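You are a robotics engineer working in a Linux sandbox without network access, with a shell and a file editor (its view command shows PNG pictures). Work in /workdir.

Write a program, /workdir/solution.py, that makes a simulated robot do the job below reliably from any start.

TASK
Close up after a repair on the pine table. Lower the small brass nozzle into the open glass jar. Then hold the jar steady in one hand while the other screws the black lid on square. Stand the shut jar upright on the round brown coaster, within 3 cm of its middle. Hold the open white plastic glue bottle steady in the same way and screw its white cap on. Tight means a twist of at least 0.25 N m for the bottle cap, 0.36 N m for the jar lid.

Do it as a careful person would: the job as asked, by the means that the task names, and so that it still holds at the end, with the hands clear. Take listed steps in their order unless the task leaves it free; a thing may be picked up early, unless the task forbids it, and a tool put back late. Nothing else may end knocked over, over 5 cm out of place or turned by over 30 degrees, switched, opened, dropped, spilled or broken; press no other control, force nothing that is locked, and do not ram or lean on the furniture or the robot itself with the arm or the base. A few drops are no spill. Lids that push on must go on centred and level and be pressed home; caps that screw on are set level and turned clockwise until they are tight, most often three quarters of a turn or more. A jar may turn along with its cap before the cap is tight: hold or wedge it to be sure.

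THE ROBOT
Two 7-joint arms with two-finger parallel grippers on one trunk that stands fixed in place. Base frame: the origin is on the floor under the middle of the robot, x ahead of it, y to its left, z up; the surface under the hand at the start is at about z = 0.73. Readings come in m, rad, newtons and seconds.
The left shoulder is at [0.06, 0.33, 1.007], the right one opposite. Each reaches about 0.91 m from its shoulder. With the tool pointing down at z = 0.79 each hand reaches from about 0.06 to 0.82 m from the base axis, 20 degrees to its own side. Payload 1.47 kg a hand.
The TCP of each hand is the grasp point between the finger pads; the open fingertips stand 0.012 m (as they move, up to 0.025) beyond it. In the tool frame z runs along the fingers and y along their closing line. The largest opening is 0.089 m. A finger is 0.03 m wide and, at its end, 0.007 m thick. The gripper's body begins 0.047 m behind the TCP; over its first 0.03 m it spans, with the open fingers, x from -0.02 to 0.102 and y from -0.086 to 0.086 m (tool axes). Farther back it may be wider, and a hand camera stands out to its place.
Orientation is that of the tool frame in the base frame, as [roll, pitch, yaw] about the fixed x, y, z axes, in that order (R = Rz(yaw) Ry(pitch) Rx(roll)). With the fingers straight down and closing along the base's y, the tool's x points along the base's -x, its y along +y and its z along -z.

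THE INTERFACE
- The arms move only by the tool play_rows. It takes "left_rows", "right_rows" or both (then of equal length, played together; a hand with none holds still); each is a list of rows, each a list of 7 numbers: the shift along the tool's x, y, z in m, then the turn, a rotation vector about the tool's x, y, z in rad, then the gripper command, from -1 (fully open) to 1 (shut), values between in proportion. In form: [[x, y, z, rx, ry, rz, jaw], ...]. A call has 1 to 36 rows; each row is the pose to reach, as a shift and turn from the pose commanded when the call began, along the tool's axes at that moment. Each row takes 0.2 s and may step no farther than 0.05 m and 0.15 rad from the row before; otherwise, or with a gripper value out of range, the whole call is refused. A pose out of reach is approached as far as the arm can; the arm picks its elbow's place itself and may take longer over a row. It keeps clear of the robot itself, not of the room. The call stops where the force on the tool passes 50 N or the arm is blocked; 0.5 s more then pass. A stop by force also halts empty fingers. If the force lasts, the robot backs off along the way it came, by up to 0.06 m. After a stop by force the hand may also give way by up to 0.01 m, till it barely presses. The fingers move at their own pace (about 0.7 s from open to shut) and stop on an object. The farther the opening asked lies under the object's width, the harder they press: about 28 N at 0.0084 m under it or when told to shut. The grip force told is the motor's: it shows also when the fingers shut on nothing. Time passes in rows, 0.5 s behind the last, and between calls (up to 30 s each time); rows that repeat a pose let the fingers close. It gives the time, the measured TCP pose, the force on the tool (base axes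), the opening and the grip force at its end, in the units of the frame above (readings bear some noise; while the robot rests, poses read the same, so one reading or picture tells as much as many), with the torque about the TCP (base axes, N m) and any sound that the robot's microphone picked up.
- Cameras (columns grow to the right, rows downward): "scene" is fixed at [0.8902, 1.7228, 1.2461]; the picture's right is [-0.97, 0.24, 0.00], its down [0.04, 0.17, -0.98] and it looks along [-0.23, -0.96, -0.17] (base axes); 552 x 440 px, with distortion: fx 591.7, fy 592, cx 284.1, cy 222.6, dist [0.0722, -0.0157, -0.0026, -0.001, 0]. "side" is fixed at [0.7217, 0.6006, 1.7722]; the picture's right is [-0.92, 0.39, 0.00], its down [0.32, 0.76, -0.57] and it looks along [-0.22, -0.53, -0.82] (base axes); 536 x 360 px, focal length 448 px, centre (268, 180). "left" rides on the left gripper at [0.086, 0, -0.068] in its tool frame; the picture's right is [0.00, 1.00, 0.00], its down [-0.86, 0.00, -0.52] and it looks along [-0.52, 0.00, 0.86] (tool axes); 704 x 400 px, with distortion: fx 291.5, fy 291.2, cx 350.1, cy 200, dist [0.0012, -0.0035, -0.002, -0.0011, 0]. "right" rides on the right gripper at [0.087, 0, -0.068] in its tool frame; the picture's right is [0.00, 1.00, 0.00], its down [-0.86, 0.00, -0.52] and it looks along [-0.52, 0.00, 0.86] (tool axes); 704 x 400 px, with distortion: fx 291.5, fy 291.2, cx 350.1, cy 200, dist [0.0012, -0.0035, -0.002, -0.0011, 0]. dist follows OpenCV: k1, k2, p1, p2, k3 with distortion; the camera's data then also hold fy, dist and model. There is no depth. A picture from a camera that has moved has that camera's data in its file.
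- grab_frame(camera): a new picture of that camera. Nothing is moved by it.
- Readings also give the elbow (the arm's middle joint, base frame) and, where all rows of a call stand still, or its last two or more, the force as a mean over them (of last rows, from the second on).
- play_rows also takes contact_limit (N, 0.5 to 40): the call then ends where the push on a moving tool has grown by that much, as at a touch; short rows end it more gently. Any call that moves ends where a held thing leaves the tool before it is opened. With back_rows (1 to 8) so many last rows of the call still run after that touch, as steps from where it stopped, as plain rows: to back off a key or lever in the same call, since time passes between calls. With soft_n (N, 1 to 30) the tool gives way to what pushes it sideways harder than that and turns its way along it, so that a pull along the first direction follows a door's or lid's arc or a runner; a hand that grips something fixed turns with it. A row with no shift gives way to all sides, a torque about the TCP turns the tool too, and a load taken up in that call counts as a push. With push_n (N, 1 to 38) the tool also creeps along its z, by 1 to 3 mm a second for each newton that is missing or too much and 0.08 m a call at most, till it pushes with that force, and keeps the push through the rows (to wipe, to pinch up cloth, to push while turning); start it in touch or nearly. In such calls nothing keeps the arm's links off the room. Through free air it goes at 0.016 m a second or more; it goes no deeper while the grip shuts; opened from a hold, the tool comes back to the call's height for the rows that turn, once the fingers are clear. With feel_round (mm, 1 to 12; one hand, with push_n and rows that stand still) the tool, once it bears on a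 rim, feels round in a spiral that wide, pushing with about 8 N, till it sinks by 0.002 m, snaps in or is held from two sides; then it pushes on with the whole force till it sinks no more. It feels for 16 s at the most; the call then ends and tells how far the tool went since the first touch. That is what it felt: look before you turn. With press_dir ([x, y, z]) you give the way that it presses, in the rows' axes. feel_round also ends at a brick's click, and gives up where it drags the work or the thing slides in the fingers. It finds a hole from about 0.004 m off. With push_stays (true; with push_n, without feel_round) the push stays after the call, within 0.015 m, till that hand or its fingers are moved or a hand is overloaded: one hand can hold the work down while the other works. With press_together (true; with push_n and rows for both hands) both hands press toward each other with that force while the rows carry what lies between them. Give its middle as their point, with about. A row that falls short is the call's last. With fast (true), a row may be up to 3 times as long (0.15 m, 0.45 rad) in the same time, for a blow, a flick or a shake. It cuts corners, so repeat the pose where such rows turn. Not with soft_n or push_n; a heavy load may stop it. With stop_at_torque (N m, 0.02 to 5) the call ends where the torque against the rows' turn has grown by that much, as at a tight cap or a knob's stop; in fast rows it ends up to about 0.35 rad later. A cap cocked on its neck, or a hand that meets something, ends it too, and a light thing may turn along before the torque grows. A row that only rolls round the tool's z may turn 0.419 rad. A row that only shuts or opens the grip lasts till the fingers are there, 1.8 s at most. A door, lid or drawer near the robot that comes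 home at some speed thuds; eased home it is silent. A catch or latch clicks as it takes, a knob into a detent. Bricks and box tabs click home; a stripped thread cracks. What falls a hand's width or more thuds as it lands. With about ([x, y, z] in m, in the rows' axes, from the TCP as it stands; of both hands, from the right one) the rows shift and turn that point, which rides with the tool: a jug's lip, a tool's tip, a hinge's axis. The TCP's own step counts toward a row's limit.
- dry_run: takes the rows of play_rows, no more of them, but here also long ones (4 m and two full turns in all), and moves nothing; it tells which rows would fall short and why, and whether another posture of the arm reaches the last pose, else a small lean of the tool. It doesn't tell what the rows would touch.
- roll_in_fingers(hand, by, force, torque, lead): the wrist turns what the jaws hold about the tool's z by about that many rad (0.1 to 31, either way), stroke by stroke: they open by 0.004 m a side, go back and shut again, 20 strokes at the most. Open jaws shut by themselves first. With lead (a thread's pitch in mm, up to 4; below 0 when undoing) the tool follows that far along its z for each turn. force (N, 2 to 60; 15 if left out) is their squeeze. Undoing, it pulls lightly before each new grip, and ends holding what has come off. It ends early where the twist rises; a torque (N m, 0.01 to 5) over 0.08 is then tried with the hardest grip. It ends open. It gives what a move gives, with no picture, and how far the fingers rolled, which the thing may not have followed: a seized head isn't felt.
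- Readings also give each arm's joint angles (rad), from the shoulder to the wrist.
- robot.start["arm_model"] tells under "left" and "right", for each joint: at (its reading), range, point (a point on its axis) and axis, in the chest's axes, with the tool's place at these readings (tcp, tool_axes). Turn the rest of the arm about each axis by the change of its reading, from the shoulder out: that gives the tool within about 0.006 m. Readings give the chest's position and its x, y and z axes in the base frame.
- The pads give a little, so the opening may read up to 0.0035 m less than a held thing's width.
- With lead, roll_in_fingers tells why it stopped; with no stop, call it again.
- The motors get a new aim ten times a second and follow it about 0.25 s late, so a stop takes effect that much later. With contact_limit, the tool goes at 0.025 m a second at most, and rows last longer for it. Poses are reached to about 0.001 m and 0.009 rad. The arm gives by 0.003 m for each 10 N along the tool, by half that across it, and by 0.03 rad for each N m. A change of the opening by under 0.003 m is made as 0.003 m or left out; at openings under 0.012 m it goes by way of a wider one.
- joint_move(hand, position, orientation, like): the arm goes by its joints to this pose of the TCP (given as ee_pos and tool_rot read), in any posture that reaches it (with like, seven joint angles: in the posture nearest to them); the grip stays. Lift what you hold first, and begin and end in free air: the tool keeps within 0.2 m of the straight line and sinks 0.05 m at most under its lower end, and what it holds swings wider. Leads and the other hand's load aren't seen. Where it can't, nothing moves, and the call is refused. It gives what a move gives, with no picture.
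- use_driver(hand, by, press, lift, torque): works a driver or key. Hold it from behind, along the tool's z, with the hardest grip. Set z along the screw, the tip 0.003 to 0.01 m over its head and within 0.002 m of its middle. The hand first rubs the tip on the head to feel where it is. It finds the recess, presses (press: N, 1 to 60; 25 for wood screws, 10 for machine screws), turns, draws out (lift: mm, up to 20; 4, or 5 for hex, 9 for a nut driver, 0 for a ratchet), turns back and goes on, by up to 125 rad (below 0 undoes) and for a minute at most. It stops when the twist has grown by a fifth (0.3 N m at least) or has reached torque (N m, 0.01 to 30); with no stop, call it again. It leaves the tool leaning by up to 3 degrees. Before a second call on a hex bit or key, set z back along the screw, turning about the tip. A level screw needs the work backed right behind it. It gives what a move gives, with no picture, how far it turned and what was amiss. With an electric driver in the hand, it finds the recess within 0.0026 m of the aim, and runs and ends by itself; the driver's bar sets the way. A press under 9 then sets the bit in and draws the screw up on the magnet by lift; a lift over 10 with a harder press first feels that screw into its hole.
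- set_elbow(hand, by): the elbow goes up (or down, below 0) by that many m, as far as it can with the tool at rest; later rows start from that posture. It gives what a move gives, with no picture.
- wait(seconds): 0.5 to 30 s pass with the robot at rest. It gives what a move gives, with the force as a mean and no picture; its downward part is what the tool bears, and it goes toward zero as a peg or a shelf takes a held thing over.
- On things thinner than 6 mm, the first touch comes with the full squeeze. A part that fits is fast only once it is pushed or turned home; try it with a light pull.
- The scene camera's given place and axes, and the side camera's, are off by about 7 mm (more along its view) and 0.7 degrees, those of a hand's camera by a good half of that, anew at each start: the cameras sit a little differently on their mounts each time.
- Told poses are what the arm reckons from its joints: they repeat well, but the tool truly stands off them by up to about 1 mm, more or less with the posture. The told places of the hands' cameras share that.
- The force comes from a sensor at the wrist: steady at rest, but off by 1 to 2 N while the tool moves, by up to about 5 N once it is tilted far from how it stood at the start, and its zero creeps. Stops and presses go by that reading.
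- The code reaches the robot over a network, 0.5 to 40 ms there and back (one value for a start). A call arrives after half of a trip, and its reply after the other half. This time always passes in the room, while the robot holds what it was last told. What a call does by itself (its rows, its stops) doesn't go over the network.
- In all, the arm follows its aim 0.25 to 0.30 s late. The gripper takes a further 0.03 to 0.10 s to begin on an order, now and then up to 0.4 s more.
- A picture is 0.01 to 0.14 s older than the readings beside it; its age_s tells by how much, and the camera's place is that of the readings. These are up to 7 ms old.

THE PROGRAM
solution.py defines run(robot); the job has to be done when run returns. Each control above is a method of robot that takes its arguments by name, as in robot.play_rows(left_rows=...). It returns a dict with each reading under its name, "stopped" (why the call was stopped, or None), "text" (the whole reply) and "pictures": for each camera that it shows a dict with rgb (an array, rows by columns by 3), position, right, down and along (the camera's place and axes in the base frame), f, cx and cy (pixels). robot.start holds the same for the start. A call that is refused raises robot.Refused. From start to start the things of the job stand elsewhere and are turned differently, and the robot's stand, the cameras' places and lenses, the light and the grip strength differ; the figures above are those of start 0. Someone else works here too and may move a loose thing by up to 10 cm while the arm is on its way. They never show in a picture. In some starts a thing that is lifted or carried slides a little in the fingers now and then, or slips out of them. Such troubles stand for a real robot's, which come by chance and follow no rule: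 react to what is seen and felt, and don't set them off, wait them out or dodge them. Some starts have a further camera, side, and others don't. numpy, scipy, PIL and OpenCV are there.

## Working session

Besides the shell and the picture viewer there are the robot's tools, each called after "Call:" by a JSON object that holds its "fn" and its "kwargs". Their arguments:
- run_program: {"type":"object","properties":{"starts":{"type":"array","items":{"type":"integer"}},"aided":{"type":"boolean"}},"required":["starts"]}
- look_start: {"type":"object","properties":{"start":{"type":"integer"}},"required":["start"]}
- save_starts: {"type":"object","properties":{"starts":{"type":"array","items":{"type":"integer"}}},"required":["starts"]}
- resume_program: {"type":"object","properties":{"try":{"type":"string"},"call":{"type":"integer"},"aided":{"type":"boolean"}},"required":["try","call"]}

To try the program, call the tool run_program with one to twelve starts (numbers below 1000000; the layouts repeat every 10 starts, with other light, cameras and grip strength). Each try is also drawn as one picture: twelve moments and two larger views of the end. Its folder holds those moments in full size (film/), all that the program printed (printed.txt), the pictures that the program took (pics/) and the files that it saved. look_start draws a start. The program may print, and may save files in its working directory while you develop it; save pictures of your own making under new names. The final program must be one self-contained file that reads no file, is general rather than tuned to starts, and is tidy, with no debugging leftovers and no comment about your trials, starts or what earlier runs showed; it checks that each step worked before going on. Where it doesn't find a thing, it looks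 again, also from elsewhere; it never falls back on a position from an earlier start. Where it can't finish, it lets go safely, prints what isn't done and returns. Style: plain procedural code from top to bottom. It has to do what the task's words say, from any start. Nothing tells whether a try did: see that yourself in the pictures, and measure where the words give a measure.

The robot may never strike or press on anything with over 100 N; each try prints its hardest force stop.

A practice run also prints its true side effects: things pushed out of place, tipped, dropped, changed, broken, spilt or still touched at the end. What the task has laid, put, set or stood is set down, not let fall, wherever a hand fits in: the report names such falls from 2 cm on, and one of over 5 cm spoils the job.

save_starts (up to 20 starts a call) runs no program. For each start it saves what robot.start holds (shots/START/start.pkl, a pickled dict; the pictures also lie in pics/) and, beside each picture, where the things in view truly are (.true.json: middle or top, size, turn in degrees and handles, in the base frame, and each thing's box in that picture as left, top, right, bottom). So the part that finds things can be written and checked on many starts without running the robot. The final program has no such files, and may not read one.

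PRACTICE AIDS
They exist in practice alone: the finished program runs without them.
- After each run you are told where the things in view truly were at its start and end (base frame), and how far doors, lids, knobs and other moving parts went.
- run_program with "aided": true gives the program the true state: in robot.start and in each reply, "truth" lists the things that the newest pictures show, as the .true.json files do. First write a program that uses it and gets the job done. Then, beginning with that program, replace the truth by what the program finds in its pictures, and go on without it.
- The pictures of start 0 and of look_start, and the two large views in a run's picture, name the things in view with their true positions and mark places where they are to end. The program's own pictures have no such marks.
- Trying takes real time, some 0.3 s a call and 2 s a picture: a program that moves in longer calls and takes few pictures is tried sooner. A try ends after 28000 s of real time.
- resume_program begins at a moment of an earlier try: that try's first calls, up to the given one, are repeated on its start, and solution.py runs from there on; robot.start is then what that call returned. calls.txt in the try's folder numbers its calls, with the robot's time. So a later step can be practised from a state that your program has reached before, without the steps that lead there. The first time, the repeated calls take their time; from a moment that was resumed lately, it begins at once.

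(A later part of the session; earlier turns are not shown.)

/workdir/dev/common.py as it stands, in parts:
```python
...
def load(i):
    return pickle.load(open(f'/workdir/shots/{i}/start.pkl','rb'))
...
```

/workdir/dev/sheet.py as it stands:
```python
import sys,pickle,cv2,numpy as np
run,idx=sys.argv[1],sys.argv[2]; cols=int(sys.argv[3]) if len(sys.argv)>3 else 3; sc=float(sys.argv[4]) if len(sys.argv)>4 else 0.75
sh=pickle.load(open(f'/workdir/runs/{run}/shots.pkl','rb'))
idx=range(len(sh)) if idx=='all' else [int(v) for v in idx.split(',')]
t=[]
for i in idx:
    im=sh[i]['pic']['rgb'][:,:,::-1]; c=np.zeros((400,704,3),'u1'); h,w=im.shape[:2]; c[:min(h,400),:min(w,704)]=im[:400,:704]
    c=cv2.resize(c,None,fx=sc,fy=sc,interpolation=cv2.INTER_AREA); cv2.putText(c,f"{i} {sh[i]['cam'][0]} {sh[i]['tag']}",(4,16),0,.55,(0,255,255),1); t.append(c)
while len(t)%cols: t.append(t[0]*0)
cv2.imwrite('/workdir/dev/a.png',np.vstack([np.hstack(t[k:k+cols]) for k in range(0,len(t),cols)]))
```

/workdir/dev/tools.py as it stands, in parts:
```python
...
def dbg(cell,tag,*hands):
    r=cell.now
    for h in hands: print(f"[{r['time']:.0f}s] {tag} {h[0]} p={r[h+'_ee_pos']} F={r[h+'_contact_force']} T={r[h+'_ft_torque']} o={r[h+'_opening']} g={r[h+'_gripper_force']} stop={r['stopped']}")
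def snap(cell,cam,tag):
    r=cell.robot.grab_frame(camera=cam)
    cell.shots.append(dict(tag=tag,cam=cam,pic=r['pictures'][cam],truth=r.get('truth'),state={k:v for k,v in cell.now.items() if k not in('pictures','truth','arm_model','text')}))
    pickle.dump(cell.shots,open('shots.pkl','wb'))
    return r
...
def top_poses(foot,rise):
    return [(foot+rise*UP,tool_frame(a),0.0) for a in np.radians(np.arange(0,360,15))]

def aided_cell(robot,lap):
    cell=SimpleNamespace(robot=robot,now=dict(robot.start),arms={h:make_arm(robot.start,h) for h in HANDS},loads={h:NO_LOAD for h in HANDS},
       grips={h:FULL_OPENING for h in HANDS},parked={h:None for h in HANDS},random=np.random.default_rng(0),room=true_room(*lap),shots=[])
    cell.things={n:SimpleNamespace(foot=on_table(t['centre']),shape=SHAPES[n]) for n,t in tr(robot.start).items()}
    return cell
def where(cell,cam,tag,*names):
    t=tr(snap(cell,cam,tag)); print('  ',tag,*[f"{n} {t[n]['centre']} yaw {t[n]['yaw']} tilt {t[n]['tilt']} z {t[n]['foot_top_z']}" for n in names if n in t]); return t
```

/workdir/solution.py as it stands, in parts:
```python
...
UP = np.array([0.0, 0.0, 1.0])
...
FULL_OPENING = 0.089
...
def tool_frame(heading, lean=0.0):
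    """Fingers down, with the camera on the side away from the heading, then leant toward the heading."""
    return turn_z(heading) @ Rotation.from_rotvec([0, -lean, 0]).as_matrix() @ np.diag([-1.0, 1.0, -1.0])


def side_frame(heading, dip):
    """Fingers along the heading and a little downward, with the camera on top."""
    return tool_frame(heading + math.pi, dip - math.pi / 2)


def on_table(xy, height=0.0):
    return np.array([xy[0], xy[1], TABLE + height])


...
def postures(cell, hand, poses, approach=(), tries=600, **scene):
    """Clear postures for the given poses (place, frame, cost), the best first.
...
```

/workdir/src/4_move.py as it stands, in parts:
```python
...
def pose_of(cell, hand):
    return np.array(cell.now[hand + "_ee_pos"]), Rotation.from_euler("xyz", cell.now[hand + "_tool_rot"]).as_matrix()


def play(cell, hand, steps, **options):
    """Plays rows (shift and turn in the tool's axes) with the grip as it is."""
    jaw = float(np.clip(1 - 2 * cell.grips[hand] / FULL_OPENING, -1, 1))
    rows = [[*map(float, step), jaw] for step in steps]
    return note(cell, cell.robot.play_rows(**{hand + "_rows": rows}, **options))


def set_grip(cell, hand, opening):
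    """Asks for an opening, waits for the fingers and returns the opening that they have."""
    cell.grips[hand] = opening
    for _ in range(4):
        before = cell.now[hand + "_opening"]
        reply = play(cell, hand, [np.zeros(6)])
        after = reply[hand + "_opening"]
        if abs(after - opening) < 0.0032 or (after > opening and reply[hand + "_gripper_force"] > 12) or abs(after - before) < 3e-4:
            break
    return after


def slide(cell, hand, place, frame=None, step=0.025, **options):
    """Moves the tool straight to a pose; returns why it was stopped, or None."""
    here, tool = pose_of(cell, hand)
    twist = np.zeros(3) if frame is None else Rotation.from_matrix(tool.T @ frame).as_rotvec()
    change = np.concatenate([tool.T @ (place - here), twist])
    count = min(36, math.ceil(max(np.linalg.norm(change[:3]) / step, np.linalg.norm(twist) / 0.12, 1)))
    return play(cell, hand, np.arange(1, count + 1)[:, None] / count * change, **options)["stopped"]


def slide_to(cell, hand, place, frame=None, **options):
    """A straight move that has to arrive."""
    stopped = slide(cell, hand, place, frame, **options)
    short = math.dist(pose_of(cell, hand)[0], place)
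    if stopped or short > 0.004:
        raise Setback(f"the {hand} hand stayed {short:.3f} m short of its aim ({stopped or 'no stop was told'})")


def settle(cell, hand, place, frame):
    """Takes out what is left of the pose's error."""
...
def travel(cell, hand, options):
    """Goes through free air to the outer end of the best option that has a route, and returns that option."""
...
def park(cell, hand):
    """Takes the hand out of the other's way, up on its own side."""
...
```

View /workdir/dev/a.png

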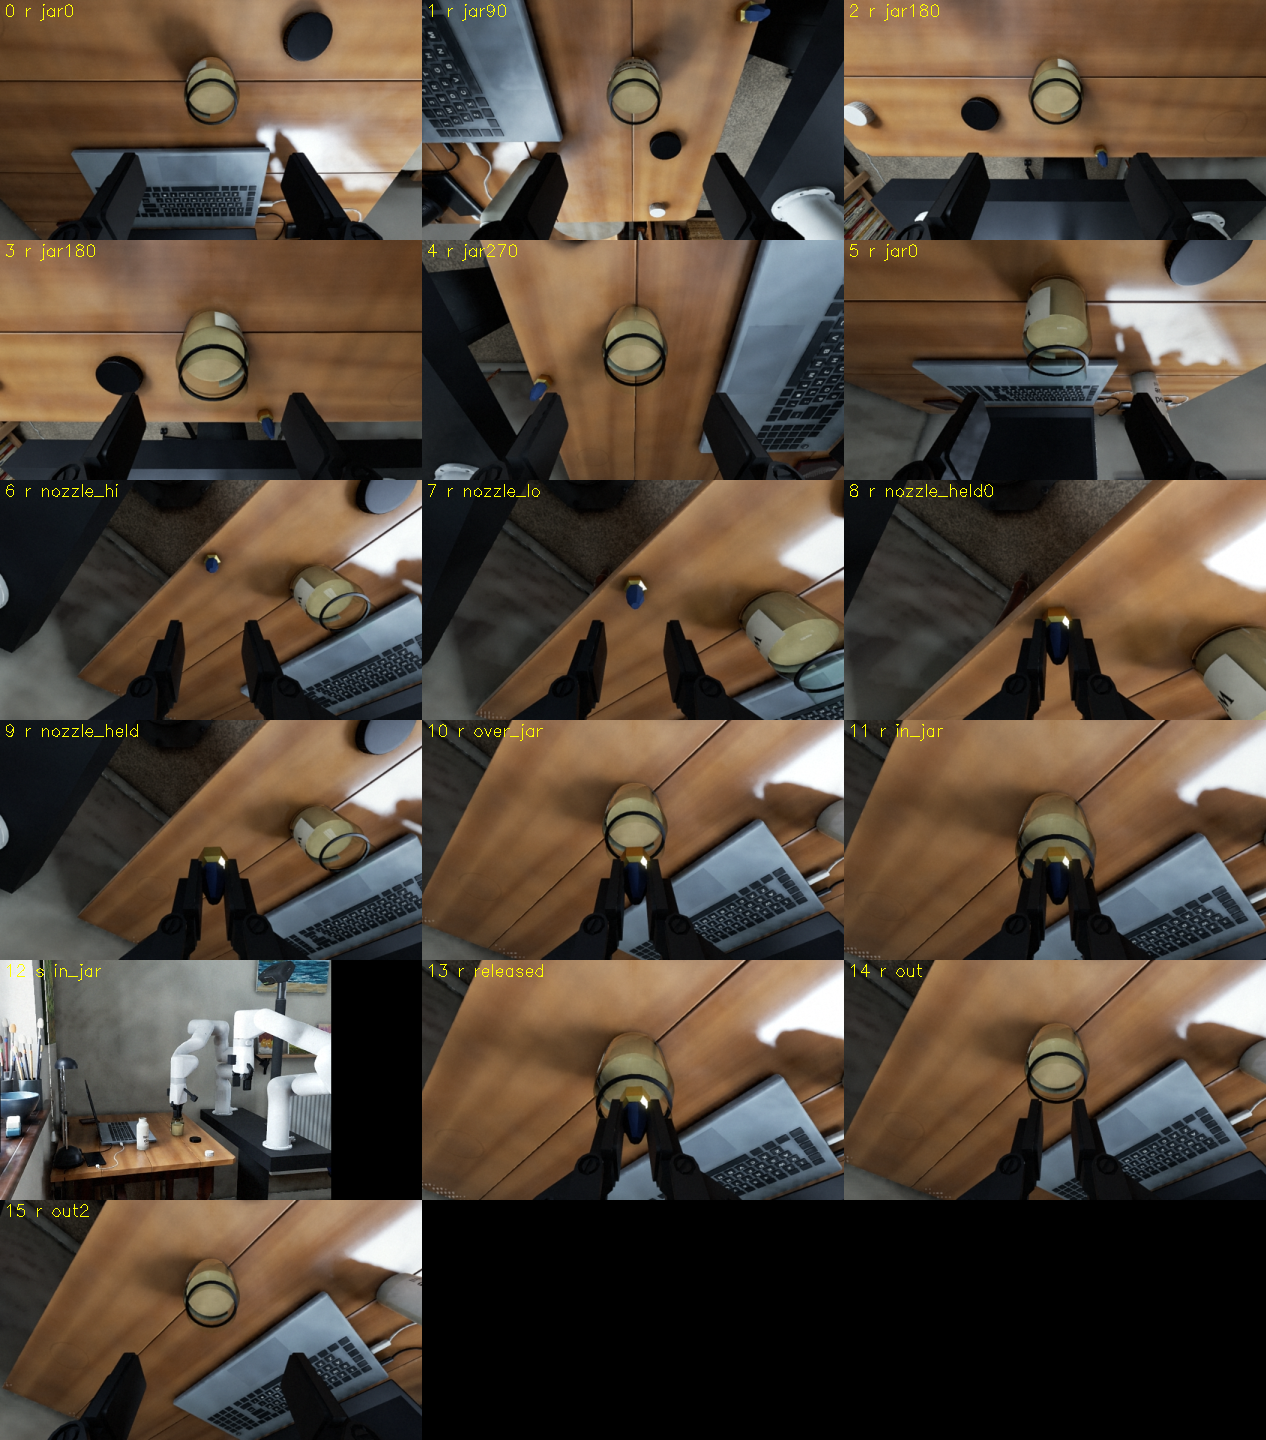

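```bash
cd /workdir; python - <<'EOF'
import re
p='src/4_move.py'; s=open(p).read()
old=s[s.index('def set_grip'):s.index('def slide(')]
new='''def set_grip(cell, hand, opening):
    """Asks for an opening, waits for the fingers and returns the opening that they have."""
    cell.grips[hand] = opening
    for _ in range(3):
        reply = play(cell, hand, np.zeros((3, 6)))
        over = reply[hand + "_opening"] - opening
        if not reply["stopped"] and (abs(over) < 0.002 or (over > 0 and reply[hand + "_gripper_force"] > 15)):
            break
    return reply[hand + "_opening"]


'''
open(p,'w').write(s.replace(old,new))
EOF
cat > dev/t3.py <<'EOF'
def run(robot):
    cell=aided_cell(robot,(.705,-.037)); T=cell.things; H='right'
    park(cell,'left')
    o=travel(cell,H,postures(cell,H,top_poses(T['nozzle'].foot,0.045),[(0,.06),(0,.08)],opening=0.04,target='nozzle'))
    set_grip(cell,H,0.03)
    p=on_table(T['nozzle'].foot,0.022+0.025); slide(cell,H,p,o.frame); settle(cell,H,p,o.frame)
    print(set_grip(cell,H,0.0)); dbg(cell,'grip',H)
    slide(cell,H,o.stops[2],o.frame); dbg(cell,'up',H); del T['nozzle']
    o=travel(cell,H,postures(cell,H,top_poses(T['jar'].foot,0.08),[(0,.075),(0,.04)],target='jar',opening=0.01))
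    slide_to(cell,H,o.stops[1],o.frame); settle(cell,H,o.stops[1],o.frame); where(cell,H,'over','nozzle')
    for depth in (0.004,0.010,0.016,0.022,0.028,0.034,0.04,0.046):
        s=slide(cell,H,on_table(T['jar'].foot,0.098-depth+0.025),o.frame,step=0.002,contact_limit=8); dbg(cell,f'depth {depth}',H)
        if s: slide(cell,H,pose_of(cell,H)[0]+0.004*UP); break
    where(cell,H,'in','nozzle','jar')
    w=cell.now[H+'_opening']
    for d in (0.005,0.009):
        print('ask',w+d,'got',set_grip(cell,H,w+d)); dbg(cell,'open',H); where(cell,H,'rel','nozzle','jar')
    slide(cell,H,o.stops[2],o.frame); t=where(cell,H,'out','nozzle','jar')
    T['jar'].foot=on_table(t['jar']['centre'])
    set_grip(cell,H,FULL_OPENING)
    # hold
    foot=T['jar'].foot; hs=np.radians(np.arange(-30,151,15)); 
    poses=[(on_table(foot,0.059)-0.008*side_frame(h,.087)[:,2],side_frame(h,.087),0) for h in hs]
    opts=postures(cell,H,poses,[(0,.07),(0.02,.06)],tries=1500,target='jar')
    print([(round(math.degrees(hs[o.index])),round(o.cost,2)) for o in opts[:12]])
    o=travel(cell,H,opts); h=hs[o.index]; print('heading',math.degrees(h))
    where(cell,H,'above','jar')
    slide_to(cell,H,o.stops[1],o.frame); slide_to(cell,H,o.stops[0],o.frame,contact_limit=6); settle(cell,H,o.stops[0],o.frame)
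    where(cell,H,'around','jar'); dbg(cell,'around',H)
    print(set_grip(cell,H,0.0)); dbg(cell,'held',H); where(cell,H,'held','jar')
    L='left'
    o=travel(cell,L,postures(cell,L,top_poses(T['lid'].foot,0.024),[(0,.06),(0,.09)],opening=0.08,target='lid'))
    slide_to(cell,L,o.stops[1],o.frame); where(cell,L,'over lid','lid')
    slide_to(cell,L,o.stops[0],o.frame); settle(cell,L,o.stops[0],o.frame)
    print(set_grip(cell,L,0.0)); dbg(cell,'lid',L); where(cell,L,'lid held','lid')
    slide_to(cell,L,o.stops[2],o.frame); where(cell,L,'lid up','lid'); del T['lid']
    poses=[(on_table(foot,0.11),tool_frame(h+math.pi+a),0) for a in (0.65,)]
    o=travel(cell,L,postures(cell,L,poses,[(0,.025),(0,.05)],opening=0.066,target='jar'))
    t=where(cell,L,'over jar','lid','jar')
    print(robot.grab_frame(camera=L)['truth'])
    slide_to(cell,L,o.stops[1],o.frame); settle(cell,L,o.stops[1],o.frame); t=where(cell,L,'near jar','lid','jar')
    d=np.array(t['jar']['centre'])-t['lid']['centre']; d[2]=0; print('corr',d)
    settle(cell,L,o.stops[1]+d,o.frame); dbg(cell,'ready',L,H)
    s=slide(cell,L,o.stops[0]+d,o.frame,step=0.001,contact_limit=4); dbg(cell,'touch',L,H); where(cell,L,'touch','lid','jar'); snap(cell,H,'touch')
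    for k in range(7):
        for part in range(2):
            play(cell,L,[[0,0,0,0,0,a] for a in np.linspace(0,.65,6)[1:]],push_n=5,stop_at_torque=0.3); dbg(cell,f'stroke {k}',L,H); where(cell,L,'turn','lid','jar')
            if cell.now['stopped']: return
        set_grip(cell,L,0.066)
        slide(cell,L,pose_of(cell,L)[0],o.frame); dbg(cell,'back',L,H); set_grip(cell,L,0)
EOF
cat src/[1-4]*.py dev/tools.py dev/t3.py > solution.py
```

```text
(no output)
```

Call:
{"fn": "run_program", "kwargs": {"starts": [0], "aided": true}}

```text
start 0: the program ran to its end; ended at 126 s after 112 calls; force stops 0; side effects: clogged nozzle on the floor; fitting jar is still touched; fitting jar/cap is still touched; clogged nozzle was dropped, not set down; picture: runs/007_start0/film.png
truly, at the start (base frame, m): spray nozzle middle [0.31, -0.048, 0.751], turned -103.0 degrees; jar of fittings middle [0.447, 0.036, 0.779], turned 4.0 degrees; coaster middle [0.877, -0.316, 0.734], turned 12.0 degrees; wood glue bottle middle [0.653, 0.221, 0.799], turned -136.0 degrees; bottle cap middle [0.39, 0.359, 0.738], turned -90.0 degrees; jar lid middle [0.39, 0.159, 0.737], turned -90.0 degrees
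truly, at the end (base frame, m): spray nozzle middle [0.389, -0.454, 0.009], turned 81.0 degrees; jar of fittings middle [0.49, 0.124, 0.779], turned 11.0 degrees; coaster middle [0.877, -0.316, 0.734], turned 12.0 degrees; wood glue bottle middle [0.653, 0.221, 0.799], turned -136.0 degrees; jar lid middle [0.49, 0.124, 0.825], turned 39.0 degrees; laptop z key middle [0.695, 0.088, 0.747], slid to -0.0 (shut 0.0, open 0.002); laptop x key middle [0.695, 0.069, 0.747], slid to -0.0 (shut 0.0, open 0.002); laptop c key middle [0.695, 0.05, 0.747], slid to -0.0 (shut 0.0, open 0.002); laptop space bar middle [0.677, 0.002, 0.747], slid to -0.0 (shut 0.0, open 0.002); laptop v key middle [0.696, 0.031, 0.747], slid to -0.0 (shut 0.0, open 0.002); laptop a key middle [0.714, 0.093, 0.747], slid to -0.0 (shut 0.0, open 0.002); laptop s key middle [0.714, 0.074, 0.747], slid to -0.0 (shut 0.0, open 0.002); laptop b key middle [0.696, 0.012, 0.747], slid to -0.0 (shut 0.0, open 0.002); laptop d key middle [0.714, 0.055, 0.747], slid to -0.0 (shut 0.0, open 0.002); laptop f key middle [0.715, 0.036, 0.747], slid to -0.0 (shut 0.0, open 0.002); laptop n key middle [0.696, -0.007, 0.747], slid to -0.0 (shut 0.0, open 0.002)
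truly, parts that move: laptop space bar slides from 0 (shut) to 2 (open) mm: -0 at the start, -0 to -0 on the way, -0 at the end; laptop comma key slides from 0 (shut) to 2 (open) mm: -0 at the start, -0 to -0 on the way, -0 at the end; laptop m key slides from 0 (shut) to 2 (open) mm: -0 at the start, -0 to -0 on the way, -0 at the end; laptop stop key slides from 0 (shut) to 2 (open) mm: -0 at the start, -0 to -0 on the way, -0 at the end; laptop n key slides from 0 (shut) to 2 (open) mm: -0 at the start, -0 to -0 on the way, -0 at the end; laptop slash key slides from 0 (shut) to 2 (open) mm: -0 at the start, -0 to -0 on the way, -0 at the end; laptop b key slides from 0 (shut) to 2 (open) mm: -0 at the start, -0 to -0 on the way, -0 at the end; laptop v key slides from 0 (shut) to 2 (open) mm: -0 at the start, -0 to -0 on the way, -0 at the end
urn lid [0.49, 0.124, 0.826] yaw 103.0 tilt 0 z [0.818, 0.833] jar [0.49, 0.124, 0.779] yaw 11.0 tilt 0 z [0.73, 0.828]
[106s] stroke 4 l p=[0.4901, 0.1229, 0.8426] F=[-1.3, -4.5, 3.2] T=[-0.15, 0.12, 0.05] o=0.0556 g=28.0 stop=None
[106s] stroke 4 r p=[0.4921, 0.1169, 0.7894] F=[0.7, 2.5, -1.0] T=[0.1, -0.01, -0.15] o=0.0652 g=27.9 stop=None
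   turn lid [0.49, 0.124, 0.826] yaw 103.0 tilt 0 z [0.818, 0.833] jar [0.49, 0.124, 0.779] yaw 11.0 tilt 0 z [0.73, 0.828]
[110s] back l p=[0.4909, 0.1242, 0.8401] F=[0.0, 0.1, 0.1] T=[0.0, 0.0, -0.01] o=0.0656 g=0.1 stop=None
[110s] back r p=[0.4918, 0.1165, 0.7893] F=[-1.3, 0.6, -0.5] T=[0.19, -0.03, -0.06] o=0.0652 g=28.1 stop=None
[113s] stroke 5 l p=[0.49, 0.1234, 0.8405] F=[-4.1, -2.0, 5.6] T=[-0.05, 0.08, 0.05] o=0.056 g=27.1 stop=None
[113s] stroke 5 r p=[0.4924, 0.1167, 0.7893] F=[1.9, 2.4, -0.8] T=[0.12, 0.1, -0.09] o=0.0652 g=27.6 stop=None
   turn lid [0.49, 0.124, 0.825] yaw 71.0 tilt 0 z [0.818, 0.833] jar [0.49, 0.124, 0.779] yaw 10.0 tilt 0 z [0.73, 0.828]
[114s] stroke 5 l p=[0.49, 0.1234, 0.8404] F=[-3.9, -2.2, 5.1] T=[-0.04, 0.07, 0.01] o=0.056 g=27.1 stop=None
[114s] stroke 5 r p=[0.4924, 0.1168, 0.7893] F=[2.5, 2.6, -1.1] T=[0.2, 0.08, -0.04] o=0.0652 g=27.6 stop=None
   turn lid [0.49, 0.124, 0.825] yaw 71.0 tilt 0 z [0.818, 0.833] jar [0.49, 0.124, 0.779] yaw 11.0 tilt 0 z [0.73, 0.828]
[117s] back l p=[0.4912, 0.1242, 0.838] F=[0.2, -0.2, -0.1] T=[0.04, 0.04, -0.01] o=0.066 g=0.0 stop=None
[117s] back r p=[0.4919, 0.1164, 0.7893] F=[-0.7, 0.4, -0.8] T=[0.17, -0.06, -0.06] o=0.0652 g=28.2 stop=None
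[120s] stroke 6 l p=[0.4903, 0.1231, 0.8379] F=[-4.5, -3.2, 5.5] T=[-0.12, 0.13, 0.02] o=0.0556 g=28.2 stop=None
[120s] stroke 6 r p=[0.4924, 0.1167, 0.7893] F=[1.4, 2.5, -0.8] T=[0.11, 0.07, -0.15] o=0.0652 g=27.9 stop=None
   turn lid [0.49, 0.124, 0.825] yaw 39.0 tilt 0 z [0.817, 0.832] jar [0.49, 0.124, 0.779] yaw 10.0 tilt 0 z [0.73, 0.828]
[121s] stroke 6 l p=[0.4903, 0.1231, 0.8379] F=[-3.7, -3.3, 5.1] T=[-0.12, 0.14, 0.03] o=0.0556 g=28.0 stop=None
[121s] stroke 6 r p=[0.4924, 0.1168, 0.7893] F=[1.6, 2.7, -0.9] T=[0.17, 0.07, -0.15] o=0.0652 g=27.3 stop=None
   turn lid [0.49, 0.124, 0.825] yaw 39.0 tilt 0 z [0.817, 0.832] jar [0.49, 0.124, 0.779] yaw 11.0 tilt 0 z [0.73, 0.828]
[125s] back l p=[0.4911, 0.1247, 0.8349] F=[-0.1, 0.0, -0.4] T=[0.02, 0.0, -0.01] o=0.0656 g=0.0 stop=None
[125s] back r p=[0.4919, 0.1164, 0.7893] F=[-0.9, 0.2, -0.6] T=[0.17, -0.01, -0.13] o=0.0652 g=27.8 stop=None
```

```bash
cd /workdir; cut -c1-200 runs/007_start0/printed.txt | head -90; python dev/sheet.py 007_start0 0,1,2,3,4,5,6,7,8,9,10,11,12,13,14,15 3 0.6
```

```text
0.014
[12s] grip r p=[0.3106, -0.0479, 0.7767] F=[0.0, -0.2, 0.1] T=[0.04, -0.03, 0.01] o=0.014 g=28.0 stop=None
[14s] up r p=[0.3097, -0.0491, 0.915] F=[0.1, -0.8, 0.2] T=[0.09, 0.02, 0.0] o=0.0 g=22.6 stop=stopped in row 6 (right hand): the held thing left the tool; the commanded pose is now the measured one
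   over nozzle [0.389, -0.454, 0.009] yaw 81.0 tilt 101 z [-0.011, 0.028]
[24s] depth 0.004 r p=[0.4467, 0.0359, 0.8489] F=[0.1, -0.6, 0.3] T=[0.1, 0.01, 0.01] o=0.0 g=22.6 stop=None
[25s] depth 0.01 r p=[0.4469, 0.0363, 0.8436] F=[-0.1, -0.2, 0.2] T=[0.02, -0.02, 0.0] o=0.0 g=22.5 stop=None
[26s] depth 0.016 r p=[0.4465, 0.0352, 0.8369] F=[-0.1, -0.2, 0.7] T=[0.04, -0.03, 0.01] o=0.0 g=22.8 stop=None
[27s] depth 0.022 r p=[0.4471, 0.0357, 0.8309] F=[0.1, -0.1, 0.6] T=[0.02, 0.01, 0.0] o=0.0 g=23.1 stop=None
[28s] depth 0.028 r p=[0.4473, 0.0366, 0.8248] F=[0.1, -0.4, 0.6] T=[0.06, 0.0, 0.01] o=0.0 g=22.4 stop=None
[30s] depth 0.034 r p=[0.4471, 0.0357, 0.8192] F=[0.2, 0.0, 0.6] T=[0.0, 0.02, 0.02] o=0.0 g=22.4 stop=None
[31s] depth 0.04 r p=[0.4467, 0.0363, 0.813] F=[-0.3, 0.2, 0.8] T=[-0.02, -0.06, 0.01] o=0.0 g=23.1 stop=None
[32s] depth 0.046 r p=[0.4471, 0.0363, 0.8069] F=[0.0, -0.3, 0.1] T=[0.05, -0.01, 0.01] o=0.0 g=22.6 stop=None
   in nozzle [0.389, -0.454, 0.009] yaw 81.0 tilt 101 z [-0.011, 0.028] jar [0.49, 0.124, 0.779] yaw 11.0 tilt 0 z [0.73, 0.828]
ask 0.005 got 0.004
[34s] open r p=[0.4472, 0.0362, 0.8069] F=[0.0, -0.5, 0.1] T=[0.09, -0.01, 0.0] o=0.004 g=0.1 stop=None
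   rel nozzle [0.389, -0.454, 0.009] yaw 81.0 tilt 101 z [-0.011, 0.028] jar [0.49, 0.124, 0.779] yaw 11.0 tilt 0 z [0.73, 0.828]
ask 0.009 got 0.01
[35s] open r p=[0.4472, 0.0362, 0.8069] F=[0.0, 0.0, -0.2] T=[0.02, 0.0, 0.0] o=0.01 g=0.0 stop=None
   rel nozzle [0.389, -0.454, 0.009] yaw 81.0 tilt 101 z [-0.011, 0.028] jar [0.49, 0.124, 0.779] yaw 11.0 tilt 0 z [0.73, 0.828]
   out nozzle [0.389, -0.454, 0.009] yaw 81.0 tilt 101 z [-0.011, 0.028] jar [0.49, 0.124, 0.779] yaw 11.0 tilt 0 z [0.73, 0.828]
[(105, np.float64(1.88)), (105, np.float64(1.88)), (105, np.float64(1.88)), (105, np.float64(1.88)), (105, np.float64(1.88)), (105, np.float64(1.89)), (105, np.float64(1.89)), (105, np.float64(1.89)),
heading 105.00000000000001
   above jar [0.49, 0.124, 0.779] yaw 11.0 tilt 0 z [0.73, 0.828]
   around jar [0.49, 0.124, 0.779] yaw 11.0 tilt 0 z [0.73, 0.828]
[51s] around r p=[0.492, 0.1159, 0.7893] F=[-0.3, 0.2, -0.9] T=[0.15, 0.0, -0.01] o=0.0888 g=0.1 stop=None
0.0652
[52s] held r p=[0.4919, 0.1167, 0.7893] F=[-0.9, 0.2, -0.3] T=[0.14, 0.02, -0.05] o=0.0652 g=27.3 stop=None
   held jar [0.49, 0.124, 0.779] yaw 11.0 tilt 0 z [0.73, 0.828]
   over lid lid [0.39, 0.159, 0.737] yaw -90.0 tilt 0 z [0.73, 0.745]
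0.056
[60s] lid l p=[0.3897, 0.1592, 0.7541] F=[0.1, 0.2, 0.0] T=[-0.02, 0.01, -0.01] o=0.056 g=27.6 stop=None
   lid held lid [0.39, 0.159, 0.738] yaw -90.0 tilt 0 z [0.73, 0.745]
   lid up lid [0.39, 0.159, 0.888] yaw -90.0 tilt 0 z [0.88, 0.896]
   over jar lid [0.491, 0.124, 0.899] yaw -98.0 tilt 0 z [0.892, 0.907] jar [0.49, 0.124, 0.779] yaw 11.0 tilt 0 z [0.73, 0.828]
[{'name': 'spray nozzle', 'centre': [0.389, -0.454, 0.009], 'size': [0.021, 0.024, 0.042], 'yaw': 81.0, 'tilt': 101, 'foot_top_z': [-0.011, 0.028]}, {'name': 'jar of fittings', 'centre': [0.49, 0.124,
   near jar lid [0.489, 0.124, 0.85] yaw -98.0 tilt 0 z [0.842, 0.857] jar [0.49, 0.124, 0.779] yaw 11.0 tilt 0 z [0.73, 0.828]
corr [0.001 0.    0.   ]
[70s] ready l p=[0.4904, 0.1238, 0.8657] F=[0.2, 0.2, -0.3] T=[-0.03, 0.03, -0.01] o=0.056 g=27.8 stop=None
[70s] ready r p=[0.4919, 0.1164, 0.7893] F=[-0.3, -0.1, -0.8] T=[0.11, -0.01, -0.04] o=0.0652 g=28.1 stop=None
[74s] touch l p=[0.4909, 0.1234, 0.8515] F=[0.2, -0.1, 0.2] T=[0.01, 0.01, -0.01] o=0.056 g=27.6 stop=stopped in row 17 (left hand): the force on the tool changed by as much as was asked; the commande
[74s] touch r p=[0.4919, 0.1164, 0.7893] F=[-0.2, -0.1, -0.8] T=[0.19, 0.02, -0.02] o=0.0652 g=28.1 stop=stopped in row 17 (left hand): the force on the tool changed by as much as was asked; the comma
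   touch lid [0.491, 0.123, 0.835] yaw -98.0 tilt 0 z [0.828, 0.843] jar [0.49, 0.124, 0.779] yaw 11.0 tilt 0 z [0.73, 0.828]
[76s] stroke 0 l p=[0.4904, 0.1238, 0.8496] F=[-1.9, 0.0, 0.0] T=[-0.01, 0.04, -0.01] o=0.056 g=28.0 stop=None
[76s] stroke 0 r p=[0.492, 0.1163, 0.7893] F=[0.6, 0.6, -1.1] T=[0.23, 0.07, -0.05] o=0.0652 g=27.7 stop=None
   turn lid [0.491, 0.124, 0.833] yaw -129.0 tilt 1 z [0.825, 0.841] jar [0.49, 0.124, 0.779] yaw 11.0 tilt 0 z [0.73, 0.828]
[77s] stroke 0 l p=[0.4904, 0.124, 0.8494] F=[-1.2, -0.3, 0.1] T=[-0.02, 0.03, -0.01] o=0.056 g=28.1 stop=None
[77s] stroke 0 r p=[0.4922, 0.1163, 0.7893] F=[0.8, 0.4, -0.6] T=[0.13, 0.0, -0.04] o=0.0652 g=28.2 stop=None
   turn lid [0.491, 0.124, 0.833] yaw -129.0 tilt 1 z [0.825, 0.841] jar [0.49, 0.124, 0.779] yaw 11.0 tilt 0 z [0.73, 0.828]
[80s] back l p=[0.4908, 0.1239, 0.8488] F=[0.0, 0.2, -0.1] T=[-0.04, -0.01, -0.01] o=0.066 g=0.0 stop=None
[80s] back r p=[0.492, 0.1162, 0.7893] F=[0.3, 0.0, -0.8] T=[0.17, -0.03, -0.05] o=0.0652 g=28.0 stop=None
[83s] stroke 1 l p=[0.4901, 0.123, 0.8493] F=[-3.7, -0.9, 5.8] T=[-0.06, 0.08, 0.04] o=0.056 g=27.9 stop=None
[83s] stroke 1 r p=[0.4923, 0.1166, 0.7893] F=[1.9, 1.4, -1.0] T=[0.19, 0.03, -0.13] o=0.0652 g=27.8 stop=None
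   turn lid [0.49, 0.124, 0.827] yaw -162.0 tilt 0 z [0.819, 0.834] jar [0.49, 0.124, 0.779] yaw 11.0 tilt 0 z [0.73, 0.828]
[84s] stroke 1 l p=[0.4901, 0.123, 0.8493] F=[-4.2, -1.7, 5.7] T=[-0.06, 0.11, 0.03] o=0.056 g=27.9 stop=None
[84s] stroke 1 r p=[0.4923, 0.1167, 0.7893] F=[2.3, 2.0, -1.3] T=[0.26, 0.1, -0.07] o=0.0652 g=28.3 stop=None
   turn lid [0.49, 0.124, 0.827] yaw -162.0 tilt 0 z [0.819, 0.834] jar [0.49, 0.124, 0.779] yaw 11.0 tilt 0 z [0.73, 0.828]
[87s] back l p=[0.4909, 0.1238, 0.8463] F=[0.1, 0.1, 0.0] T=[-0.01, 0.01, -0.01] o=0.066 g=0.0 stop=None
[87s] back r p=[0.4919, 0.1164, 0.7893] F=[-0.6, 0.3, -0.6] T=[0.18, -0.02, -0.06] o=0.0652 g=28.5 stop=None
[90s] stroke 2 l p=[0.4899, 0.1229, 0.8468] F=[-3.5, -3.3, 4.1] T=[-0.18, 0.16, 0.05] o=0.0556 g=27.8 stop=None
[90s] stroke 2 r p=[0.4921, 0.1168, 0.7893] F=[1.3, 2.2, -0.8] T=[0.12, 0.04, -0.08] o=0.0652 g=27.8 stop=None
   turn lid [0.49, 0.124, 0.826] yaw 166.0 tilt 0 z [0.819, 0.834] jar [0.49, 0.124, 0.779] yaw 11.0 tilt 0 z [0.73, 0.828]
[91s] stroke 2 l p=[0.4899, 0.123, 0.8468] F=[-3.5, -3.3, 4.0] T=[-0.18, 0.18, 0.05] o=0.0556 g=27.4 stop=None
[91s] stroke 2 r p=[0.4921, 0.1168, 0.7893] F=[1.3, 2.2, -0.9] T=[0.14, 0.04, -0.1] o=0.0652 g=28.0 stop=None
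   turn lid [0.49, 0.124, 0.826] yaw 166.0 tilt 0 z [0.819, 0.834] jar [0.49, 0.124, 0.779] yaw 11.0 tilt 0 z [0.73, 0.828]
[95s] back l p=[0.4911, 0.1243, 0.8442] F=[-0.1, 0.0, -0.1] T=[0.0, 0.0, -0.01] o=0.0656 g=0.0 stop=None
[95s] back r p=[0.4918, 0.1165, 0.7893] F=[-0.4, 0.7, -1.0] T=[0.23, 0.03, -0.05] o=0.0652 g=27.1 stop=None
[98s] stroke 3 l p=[0.49, 0.1231, 0.8442] F=[-3.8, -0.5, 5.5] T=[-0.12, 0.13, 0.04] o=0.0552 g=27.9 stop=None
[98s] stroke 3 r p=[0.4921, 0.1168, 0.7893] F=[0.6, 2.2, -1.4] T=[0.28, 0.08, -0.14] o=0.0652 g=27.9 stop=None
   turn lid [0.49, 0.124, 0.826] yaw 135.0 tilt 0 z [0.818, 0.834] jar [0.49, 0.124, 0.779] yaw 11.0 tilt 0 z [0.73, 0.828]
[99s] stroke 3 l p=[0.4902, 0.1233, 0.8442] F=[-2.7, -2.4, 3.9] T=[-0.02, 0.09, 0.02] o=0.0552 g=27.7 stop=None
[99s] stroke 3 r p=[0.4922, 0.1169, 0.7893] F=[0.3, 2.1, -0.5] T=[0.1, 0.01, -0.2] o=0.0652 g=27.9 stop=None
   turn lid [0.49, 0.124, 0.826] yaw 134.0 tilt 0 z [0.818, 0.834] jar [0.49, 0.124, 0.779] yaw 11.0 tilt 0 z [0.73, 0.828]
[102s] back l p=[0.4914, 0.1243, 0.8421] F=[0.3, 0.3, -0.1] T=[-0.04, 0.03, -0.01] o=0.066 g=0.0 stop=None
[102s] back r p=[0.4919, 0.1165, 0.7893] F=[-1.0, 0.3, -1.0] T=[0.26, 0.06, -0.11] o=0.0652 g=28.2 stop=None
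[106s] stroke 4 l p=[0.4901, 0.1229, 0.8426] F=[-1.5, -4.3, 3.1] T=[-0.19, 0.1, 0.05] o=0.0556 g=27.0 stop=None
[106s] stroke 4 r p=[0.4921, 0.1169, 0.7894] F=[0.9, 2.2, -0.9] T=[0.09, 0.0, -0.13] o=0.0652 g=27.8 stop=None
   turn lid [0.49, 0.124, 0.826] yaw 103.0 tilt 0 z [0.818, 0.833] jar [0.49, 0.124, 0.779] yaw 11.0 tilt 0 z [0.73, 0.828]
[106s] stroke 4 l p=[0.4901, 0.1229, 0.8426] F=[-1.3, -4.5, 3.2] T=[-0.15, 0.12, 0.05] o=0.0556 g=28.0 stop=None
[106s] stroke 4 r p=[0.4921, 0.1169, 0.7894] F=[0.7, 2.5, -1.0] T=[0.1, -0.01, -0.15] o=0.0652 g=27.9 stop=None
   turn lid [0.49, 0.124, 0.826] yaw 103.0 tilt 0 z [0.818, 0.833] jar [0.49, 0.124, 0.779] yaw 11.0 tilt 0 z [0.73, 0.828]
[110s] back l p=[0.4909, 0.1242, 0.8401] F=[0.0, 0.1, 0.1] T=[0.0, 0.0, -0.01] o=0.0656 g=0.1 stop=None
[110s] back r p=[0.4918, 0.1165, 0.7893] F=[-1.3, 0.6, -0.5] T=[0.19, -0.03, -0.06] o=0.0652 g=28.1 stop=None
[113s] stroke 5 l p=[0.49, 0.1234, 0.8405] F=[-4.1, -2.0, 5.6] T=[-0.05, 0.08, 0.05] o=0.056 g=27.1 stop=None
[113s] stroke 5 r p=[0.4924, 0.1167, 0.7893] F=[1.9, 2.4, -0.8] T=[0.12, 0.1, -0.09] o=0.0652 g=27.6 stop=None
   turn lid [0.49, 0.124, 0.825] yaw 71.0 tilt 0 z [0.818, 0.833] jar [0.49, 0.124, 0.779] yaw 10.0 tilt 0 z [0.73, 0.828]
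[114s] stroke 5 l p=[0.49, 0.1234, 0.8404] F=[-3.9, -2.2, 5.1] T=[-0.04, 0.07, 0.01] o=0.056 g=27.1 stop=None
[114s] stroke 5 r p=[0.4924, 0.1168, 0.7893] F=[2.5, 2.6, -1.1] T=[0.2, 0.08, -0.04] o=0.0652 g=27.6 stop=None
   turn lid [0.49, 0.124, 0.825] yaw 71.0 tilt 0 z [0.818, 0.833] jar [0.49, 0.124, 0.779] yaw 11.0 tilt 0 z [0.73, 0.828]
[117s] back l p=[0.4912, 0.1242, 0.838] F=[0.2, -0.2, -0.1] T=[0.04, 0.04, -0.01] o=0.066 g=0.0 stop=None
[117s] back r p=[0.4919, 0.1164, 0.7893] F=[-0.7, 0.4, -0.8] T=[0.17, -0.06, -0.06] o=0.0652 g=28.2 stop=None
```

View /workdir/runs/007_start0/film.png

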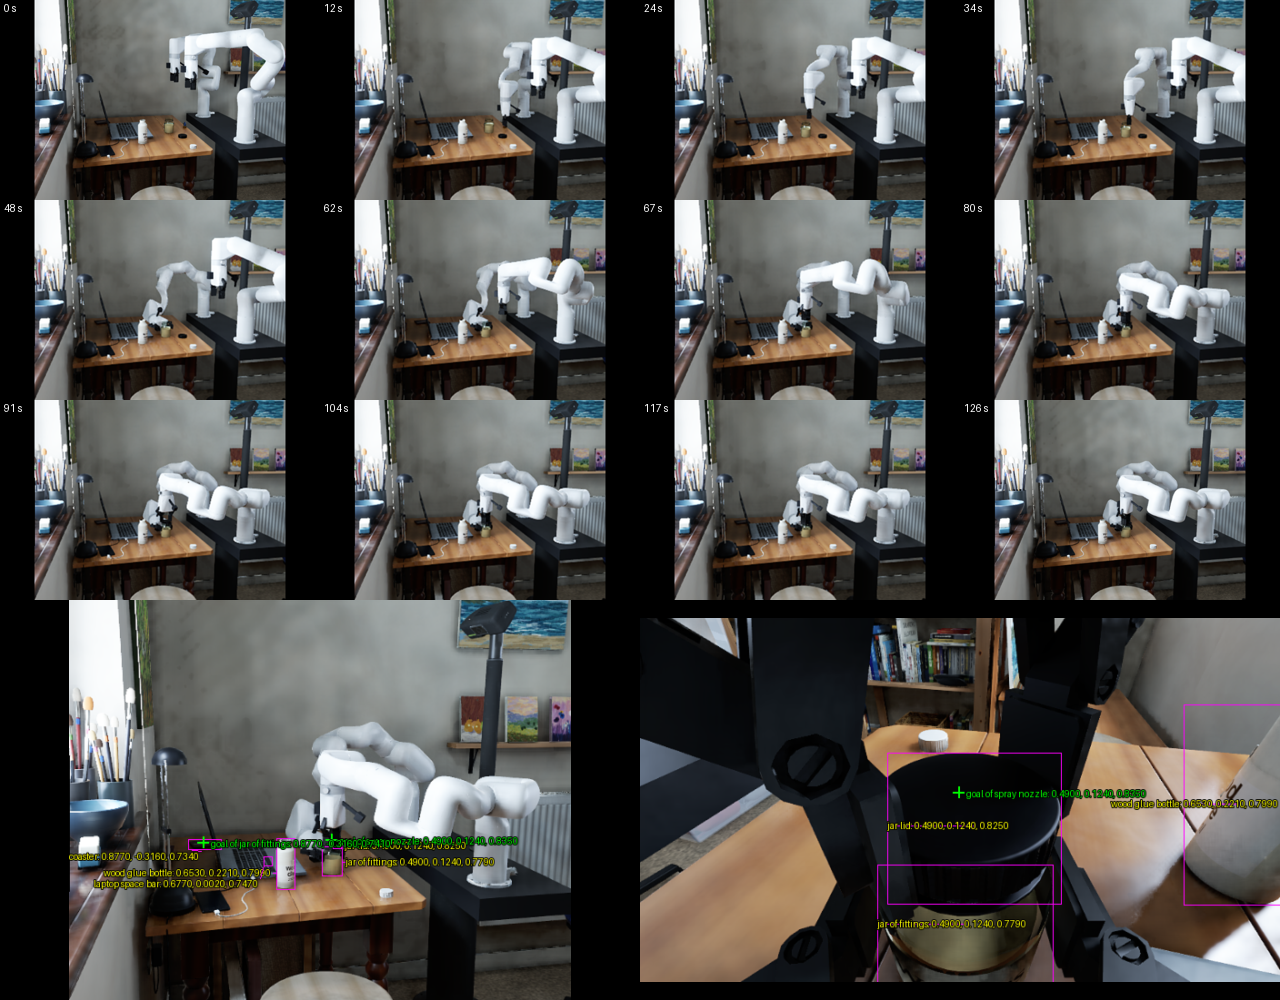

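```bash
cd /workdir; ls runs/007_start0; sed -n '1,12p;52,72p' runs/007_start0/calls.txt | cut -c1-260; python - <<'EOF'
import pickle,numpy as np
sh=pickle.load(open('runs/007_start0/shots.pkl','rb'))
for i,s in enumerate(sh):
    st=s['state']; print(i,s['tag'],st['time'],st['left_joint angles'],st['left_tool_rot'])
print(sh[-1]['state'].keys())
print({k:v for k,v in sh[-1]['state'].items() if 'ee_pos' not in k})
s=pickle.load(open('shots/0/start.pkl','rb')); print(s['arm_model']['left']['range'])
EOF
```

```text
calls.txt
film
film.png
pics
printed.txt
shots.pkl
solution.py
1 1.9 s joint_move
2 4.5 s joint_move
3 6.2 s play_rows
4 8.0 s play_rows
5 8.8 s play_rows
6 9.6 s play_rows
7 10.4 s play_rows
8 12.0 s play_rows
9 13.7 s play_rows
10 16.7 s joint_move
11 17.6 s play_rows
12 18.4 s play_rows
52 64.2 s grab_frame
53 65.4 s play_rows
54 66.2 s play_rows
55 67.0 s play_rows
56 67.8 s play_rows
57 67.9 s grab_frame
58 68.7 s play_rows
59 69.5 s play_rows
60 70.3 s play_rows
61 74.3 s play_rows
62 74.3 s grab_frame
63 74.4 s grab_frame
64 76.0 s play_rows
65 76.1 s grab_frame
66 76.9 s play_rows
67 76.9 s grab_frame
68 78.3 s play_rows
69 80.0 s play_rows
70 81.3 s play_rows
71 83.0 s play_rows
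72 83.1 s grab_frame
0 over 19.2 [1.073, -1.386, -0.714, 2.351, -0.778, 1.979, -2.602] [-3.142, 0.0, 3.14]
1 in 32.5 [1.073, -1.386, -0.714, 2.351, -0.778, 1.979, -2.602] [-3.142, 0.0, 3.14]
2 rel 33.9 [1.073, -1.386, -0.714, 2.351, -0.778, 1.979, -2.602] [-3.142, 0.0, 3.14]
3 rel 35.4 [1.073, -1.386, -0.714, 2.351, -0.778, 1.979, -2.602] [-3.142, 0.0, 3.14]
4 out 37.0 [1.073, -1.386, -0.714, 2.351, -0.778, 1.979, -2.602] [-3.142, 0.0, 3.14]
5 above 43.5 [1.073, -1.386, -0.714, 2.351, -0.778, 1.979, -2.602] [-3.142, 0.0, 3.14]
6 around 50.6 [1.073, -1.386, -0.714, 2.351, -0.778, 1.979, -2.602] [-3.142, 0.0, 3.14]
7 held 52.2 [1.073, -1.386, -0.714, 2.351, -0.778, 1.979, -2.602] [-3.142, 0.0, 3.14]
8 over lid 56.6 [2.032, -1.124, -1.491, 2.48, -1.225, 1.271, -2.33] [3.142, -0.001, 2.617]
9 lid held 60.0 [2.105, -1.152, -1.688, 2.484, -1.389, 1.173, -2.278] [3.141, -0.002, 2.62]
10 lid up 61.9 [1.97, -1.093, -1.229, 2.4, -1.009, 1.429, -2.389] [3.142, 0.003, 2.62]
11 over jar 64.1 [2.285, -1.028, -1.443, 2.012, -1.025, 1.449, -2.644] [-3.14, -0.002, 2.482]
12 near jar 67.8 [2.3, -1.061, -1.543, 2.072, -1.101, 1.36, -2.615] [3.141, -0.003, 2.482]
13 touch 74.3 [2.313, -1.072, -1.576, 2.075, -1.124, 1.335, -2.611] [-3.14, -0.005, 2.482]
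14 touch 74.3 [2.313, -1.072, -1.576, 2.075, -1.124, 1.335, -2.611] [-3.14, -0.005, 2.482]
15 turn 76.0 [2.342, -1.412, -1.421, 2.056, -1.354, 1.63, -3.081] [-3.136, -0.003, 1.927]
16 turn 76.9 [2.368, -1.553, -1.351, 2.053, -1.447, 1.759, -3.063] [-3.136, -0.002, 1.927]
17 turn 83.0 [2.356, -1.525, -1.367, 2.063, -1.433, 1.724, -3.061] [3.142, 0.005, 1.927]
18 turn 83.9 [2.372, -1.578, -1.339, 2.059, -1.466, 1.777, -3.058] [-3.141, 0.002, 1.925]
19 turn 90.4 [2.367, -1.548, -1.36, 2.059, -1.449, 1.747, -3.061] [-3.14, -0.002, 1.925]
20 turn 91.2 [2.367, -1.546, -1.36, 2.059, -1.449, 1.747, -3.061] [-3.142, -0.002, 1.925]
21 turn 97.7 [2.358, -1.51, -1.386, 2.063, -1.429, 1.707, -3.06] [3.14, -0.003, 1.93]
22 turn 98.6 [2.365, -1.56, -1.36, 2.061, -1.461, 1.752, -3.058] [-3.14, 0.0, 1.929]
23 turn 105.5 [2.354, -1.525, -1.382, 2.068, -1.442, 1.712, -3.06] [3.14, 0.001, 1.928]
24 turn 106.3 [2.356, -1.525, -1.382, 2.068, -1.442, 1.712, -3.06] [3.14, 0.001, 1.928]
25 turn 112.8 [2.351, -1.497, -1.401, 2.066, -1.424, 1.684, -3.068] [-3.14, 0.0, 1.925]
26 turn 113.7 [2.37, -1.597, -1.351, 2.065, -1.487, 1.777, -3.061] [-3.14, 0.0, 1.923]
27 turn 120.4 [2.367, -1.567, -1.372, 2.065, -1.471, 1.747, -3.061] [3.141, -0.004, 1.923]
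28 turn 121.2 [2.372, -1.595, -1.358, 2.065, -1.491, 1.773, -3.061] [3.141, -0.004, 1.923]
dict_keys(['stopped', 'time', 'left_ee_pos', 'left_tool_rot', 'left_contact_force', 'left_ft_torque', 'left_opening', 'left_gripper_force', 'left_joint angles', 'left_elbow', 'right_ee_pos', 'right_tool_rot', 'right_contact_force', 'right_ft_torque', 'right_opening', 'right_gripper_force', 'right_joint angles', 'right_elbow', 'chest position', 'chest axes', 'left_mean force', 'right_mean force', "right joints allow a turn about the tool's z of", 'heard', 'stopped in row 6 (right hand)', "left joints allow a turn about the tool's z of", 'stopped in row 17 (left hand)', 'left hand out of reach, approached as far as the arm can'])
{'stopped': None, 'time': 121.2, 'left_tool_rot': [3.141, -0.004, 1.923], 'left_contact_force': [-3.7, -3.3, 5.1], 'left_ft_torque': [-0.12, 0.14, 0.03], 'left_opening': 0.0556, 'left_gripper_force': 28.0, 'left_joint angles': [2.372, -1.595, -1.358, 2.065, -1.491, 1.773, -3.061], 'left_elbow': [0.306, 0.497, 1.011], 'right_tool_rot': [3.139, -1.483, 1.832], 'right_contact_force': [1.6, 2.7, -0.9], 'right_ft_torque': [0.17, 0.07, -0.15], 'right_opening': 0.0652, 'right_gripper_force': 27.3, 'right_joint angles': [0.379, 0.941, 0.052, 1.691, 1.639, 1.386, -2.634], 'right_elbow': [0.308, -0.229, 1.1371], 'chest position': [-0.0002, 0.0001, 1.007], 'chest axes': [[1.0, 0.0, 0.0001], [0.0, 1.0, 0.0], [-0.0001, 0.0, 1.0]], 'left_mean force': [-0.58, -1.76, 0.08], 'right_mean force': [0.21, 1.44, -0.81], "right joints allow a turn about the tool's z of": [5.585, -0.349], 'heard': 'thud, thud', 'stopped in row 6 (right hand)': 'the held thing left the tool; the commanded pose is now the measured one', "left joints allow a turn about the tool's z of": [0.0, -6.109],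 'stopped in row 17 (left hand)': "the force on the tool changed by as much as was asked; the commanded pose now lies on the row's line, as far along as the tool got", 'left hand out of reach, approached as far as the arm can': 'row 1 (row 1: joint 7 at its end (1 is at the shoulder); short by 0.0 m and 0.122 rad)'}
[[-3.05433, 3.05433], [-2.02458, 2.05949], [-3.05433, 3.05433], [-0.05236, 3.15905], [-3.05433, 3.05433], [-1.65806, 3.10669], [-3.05433, 3.05433]]
```

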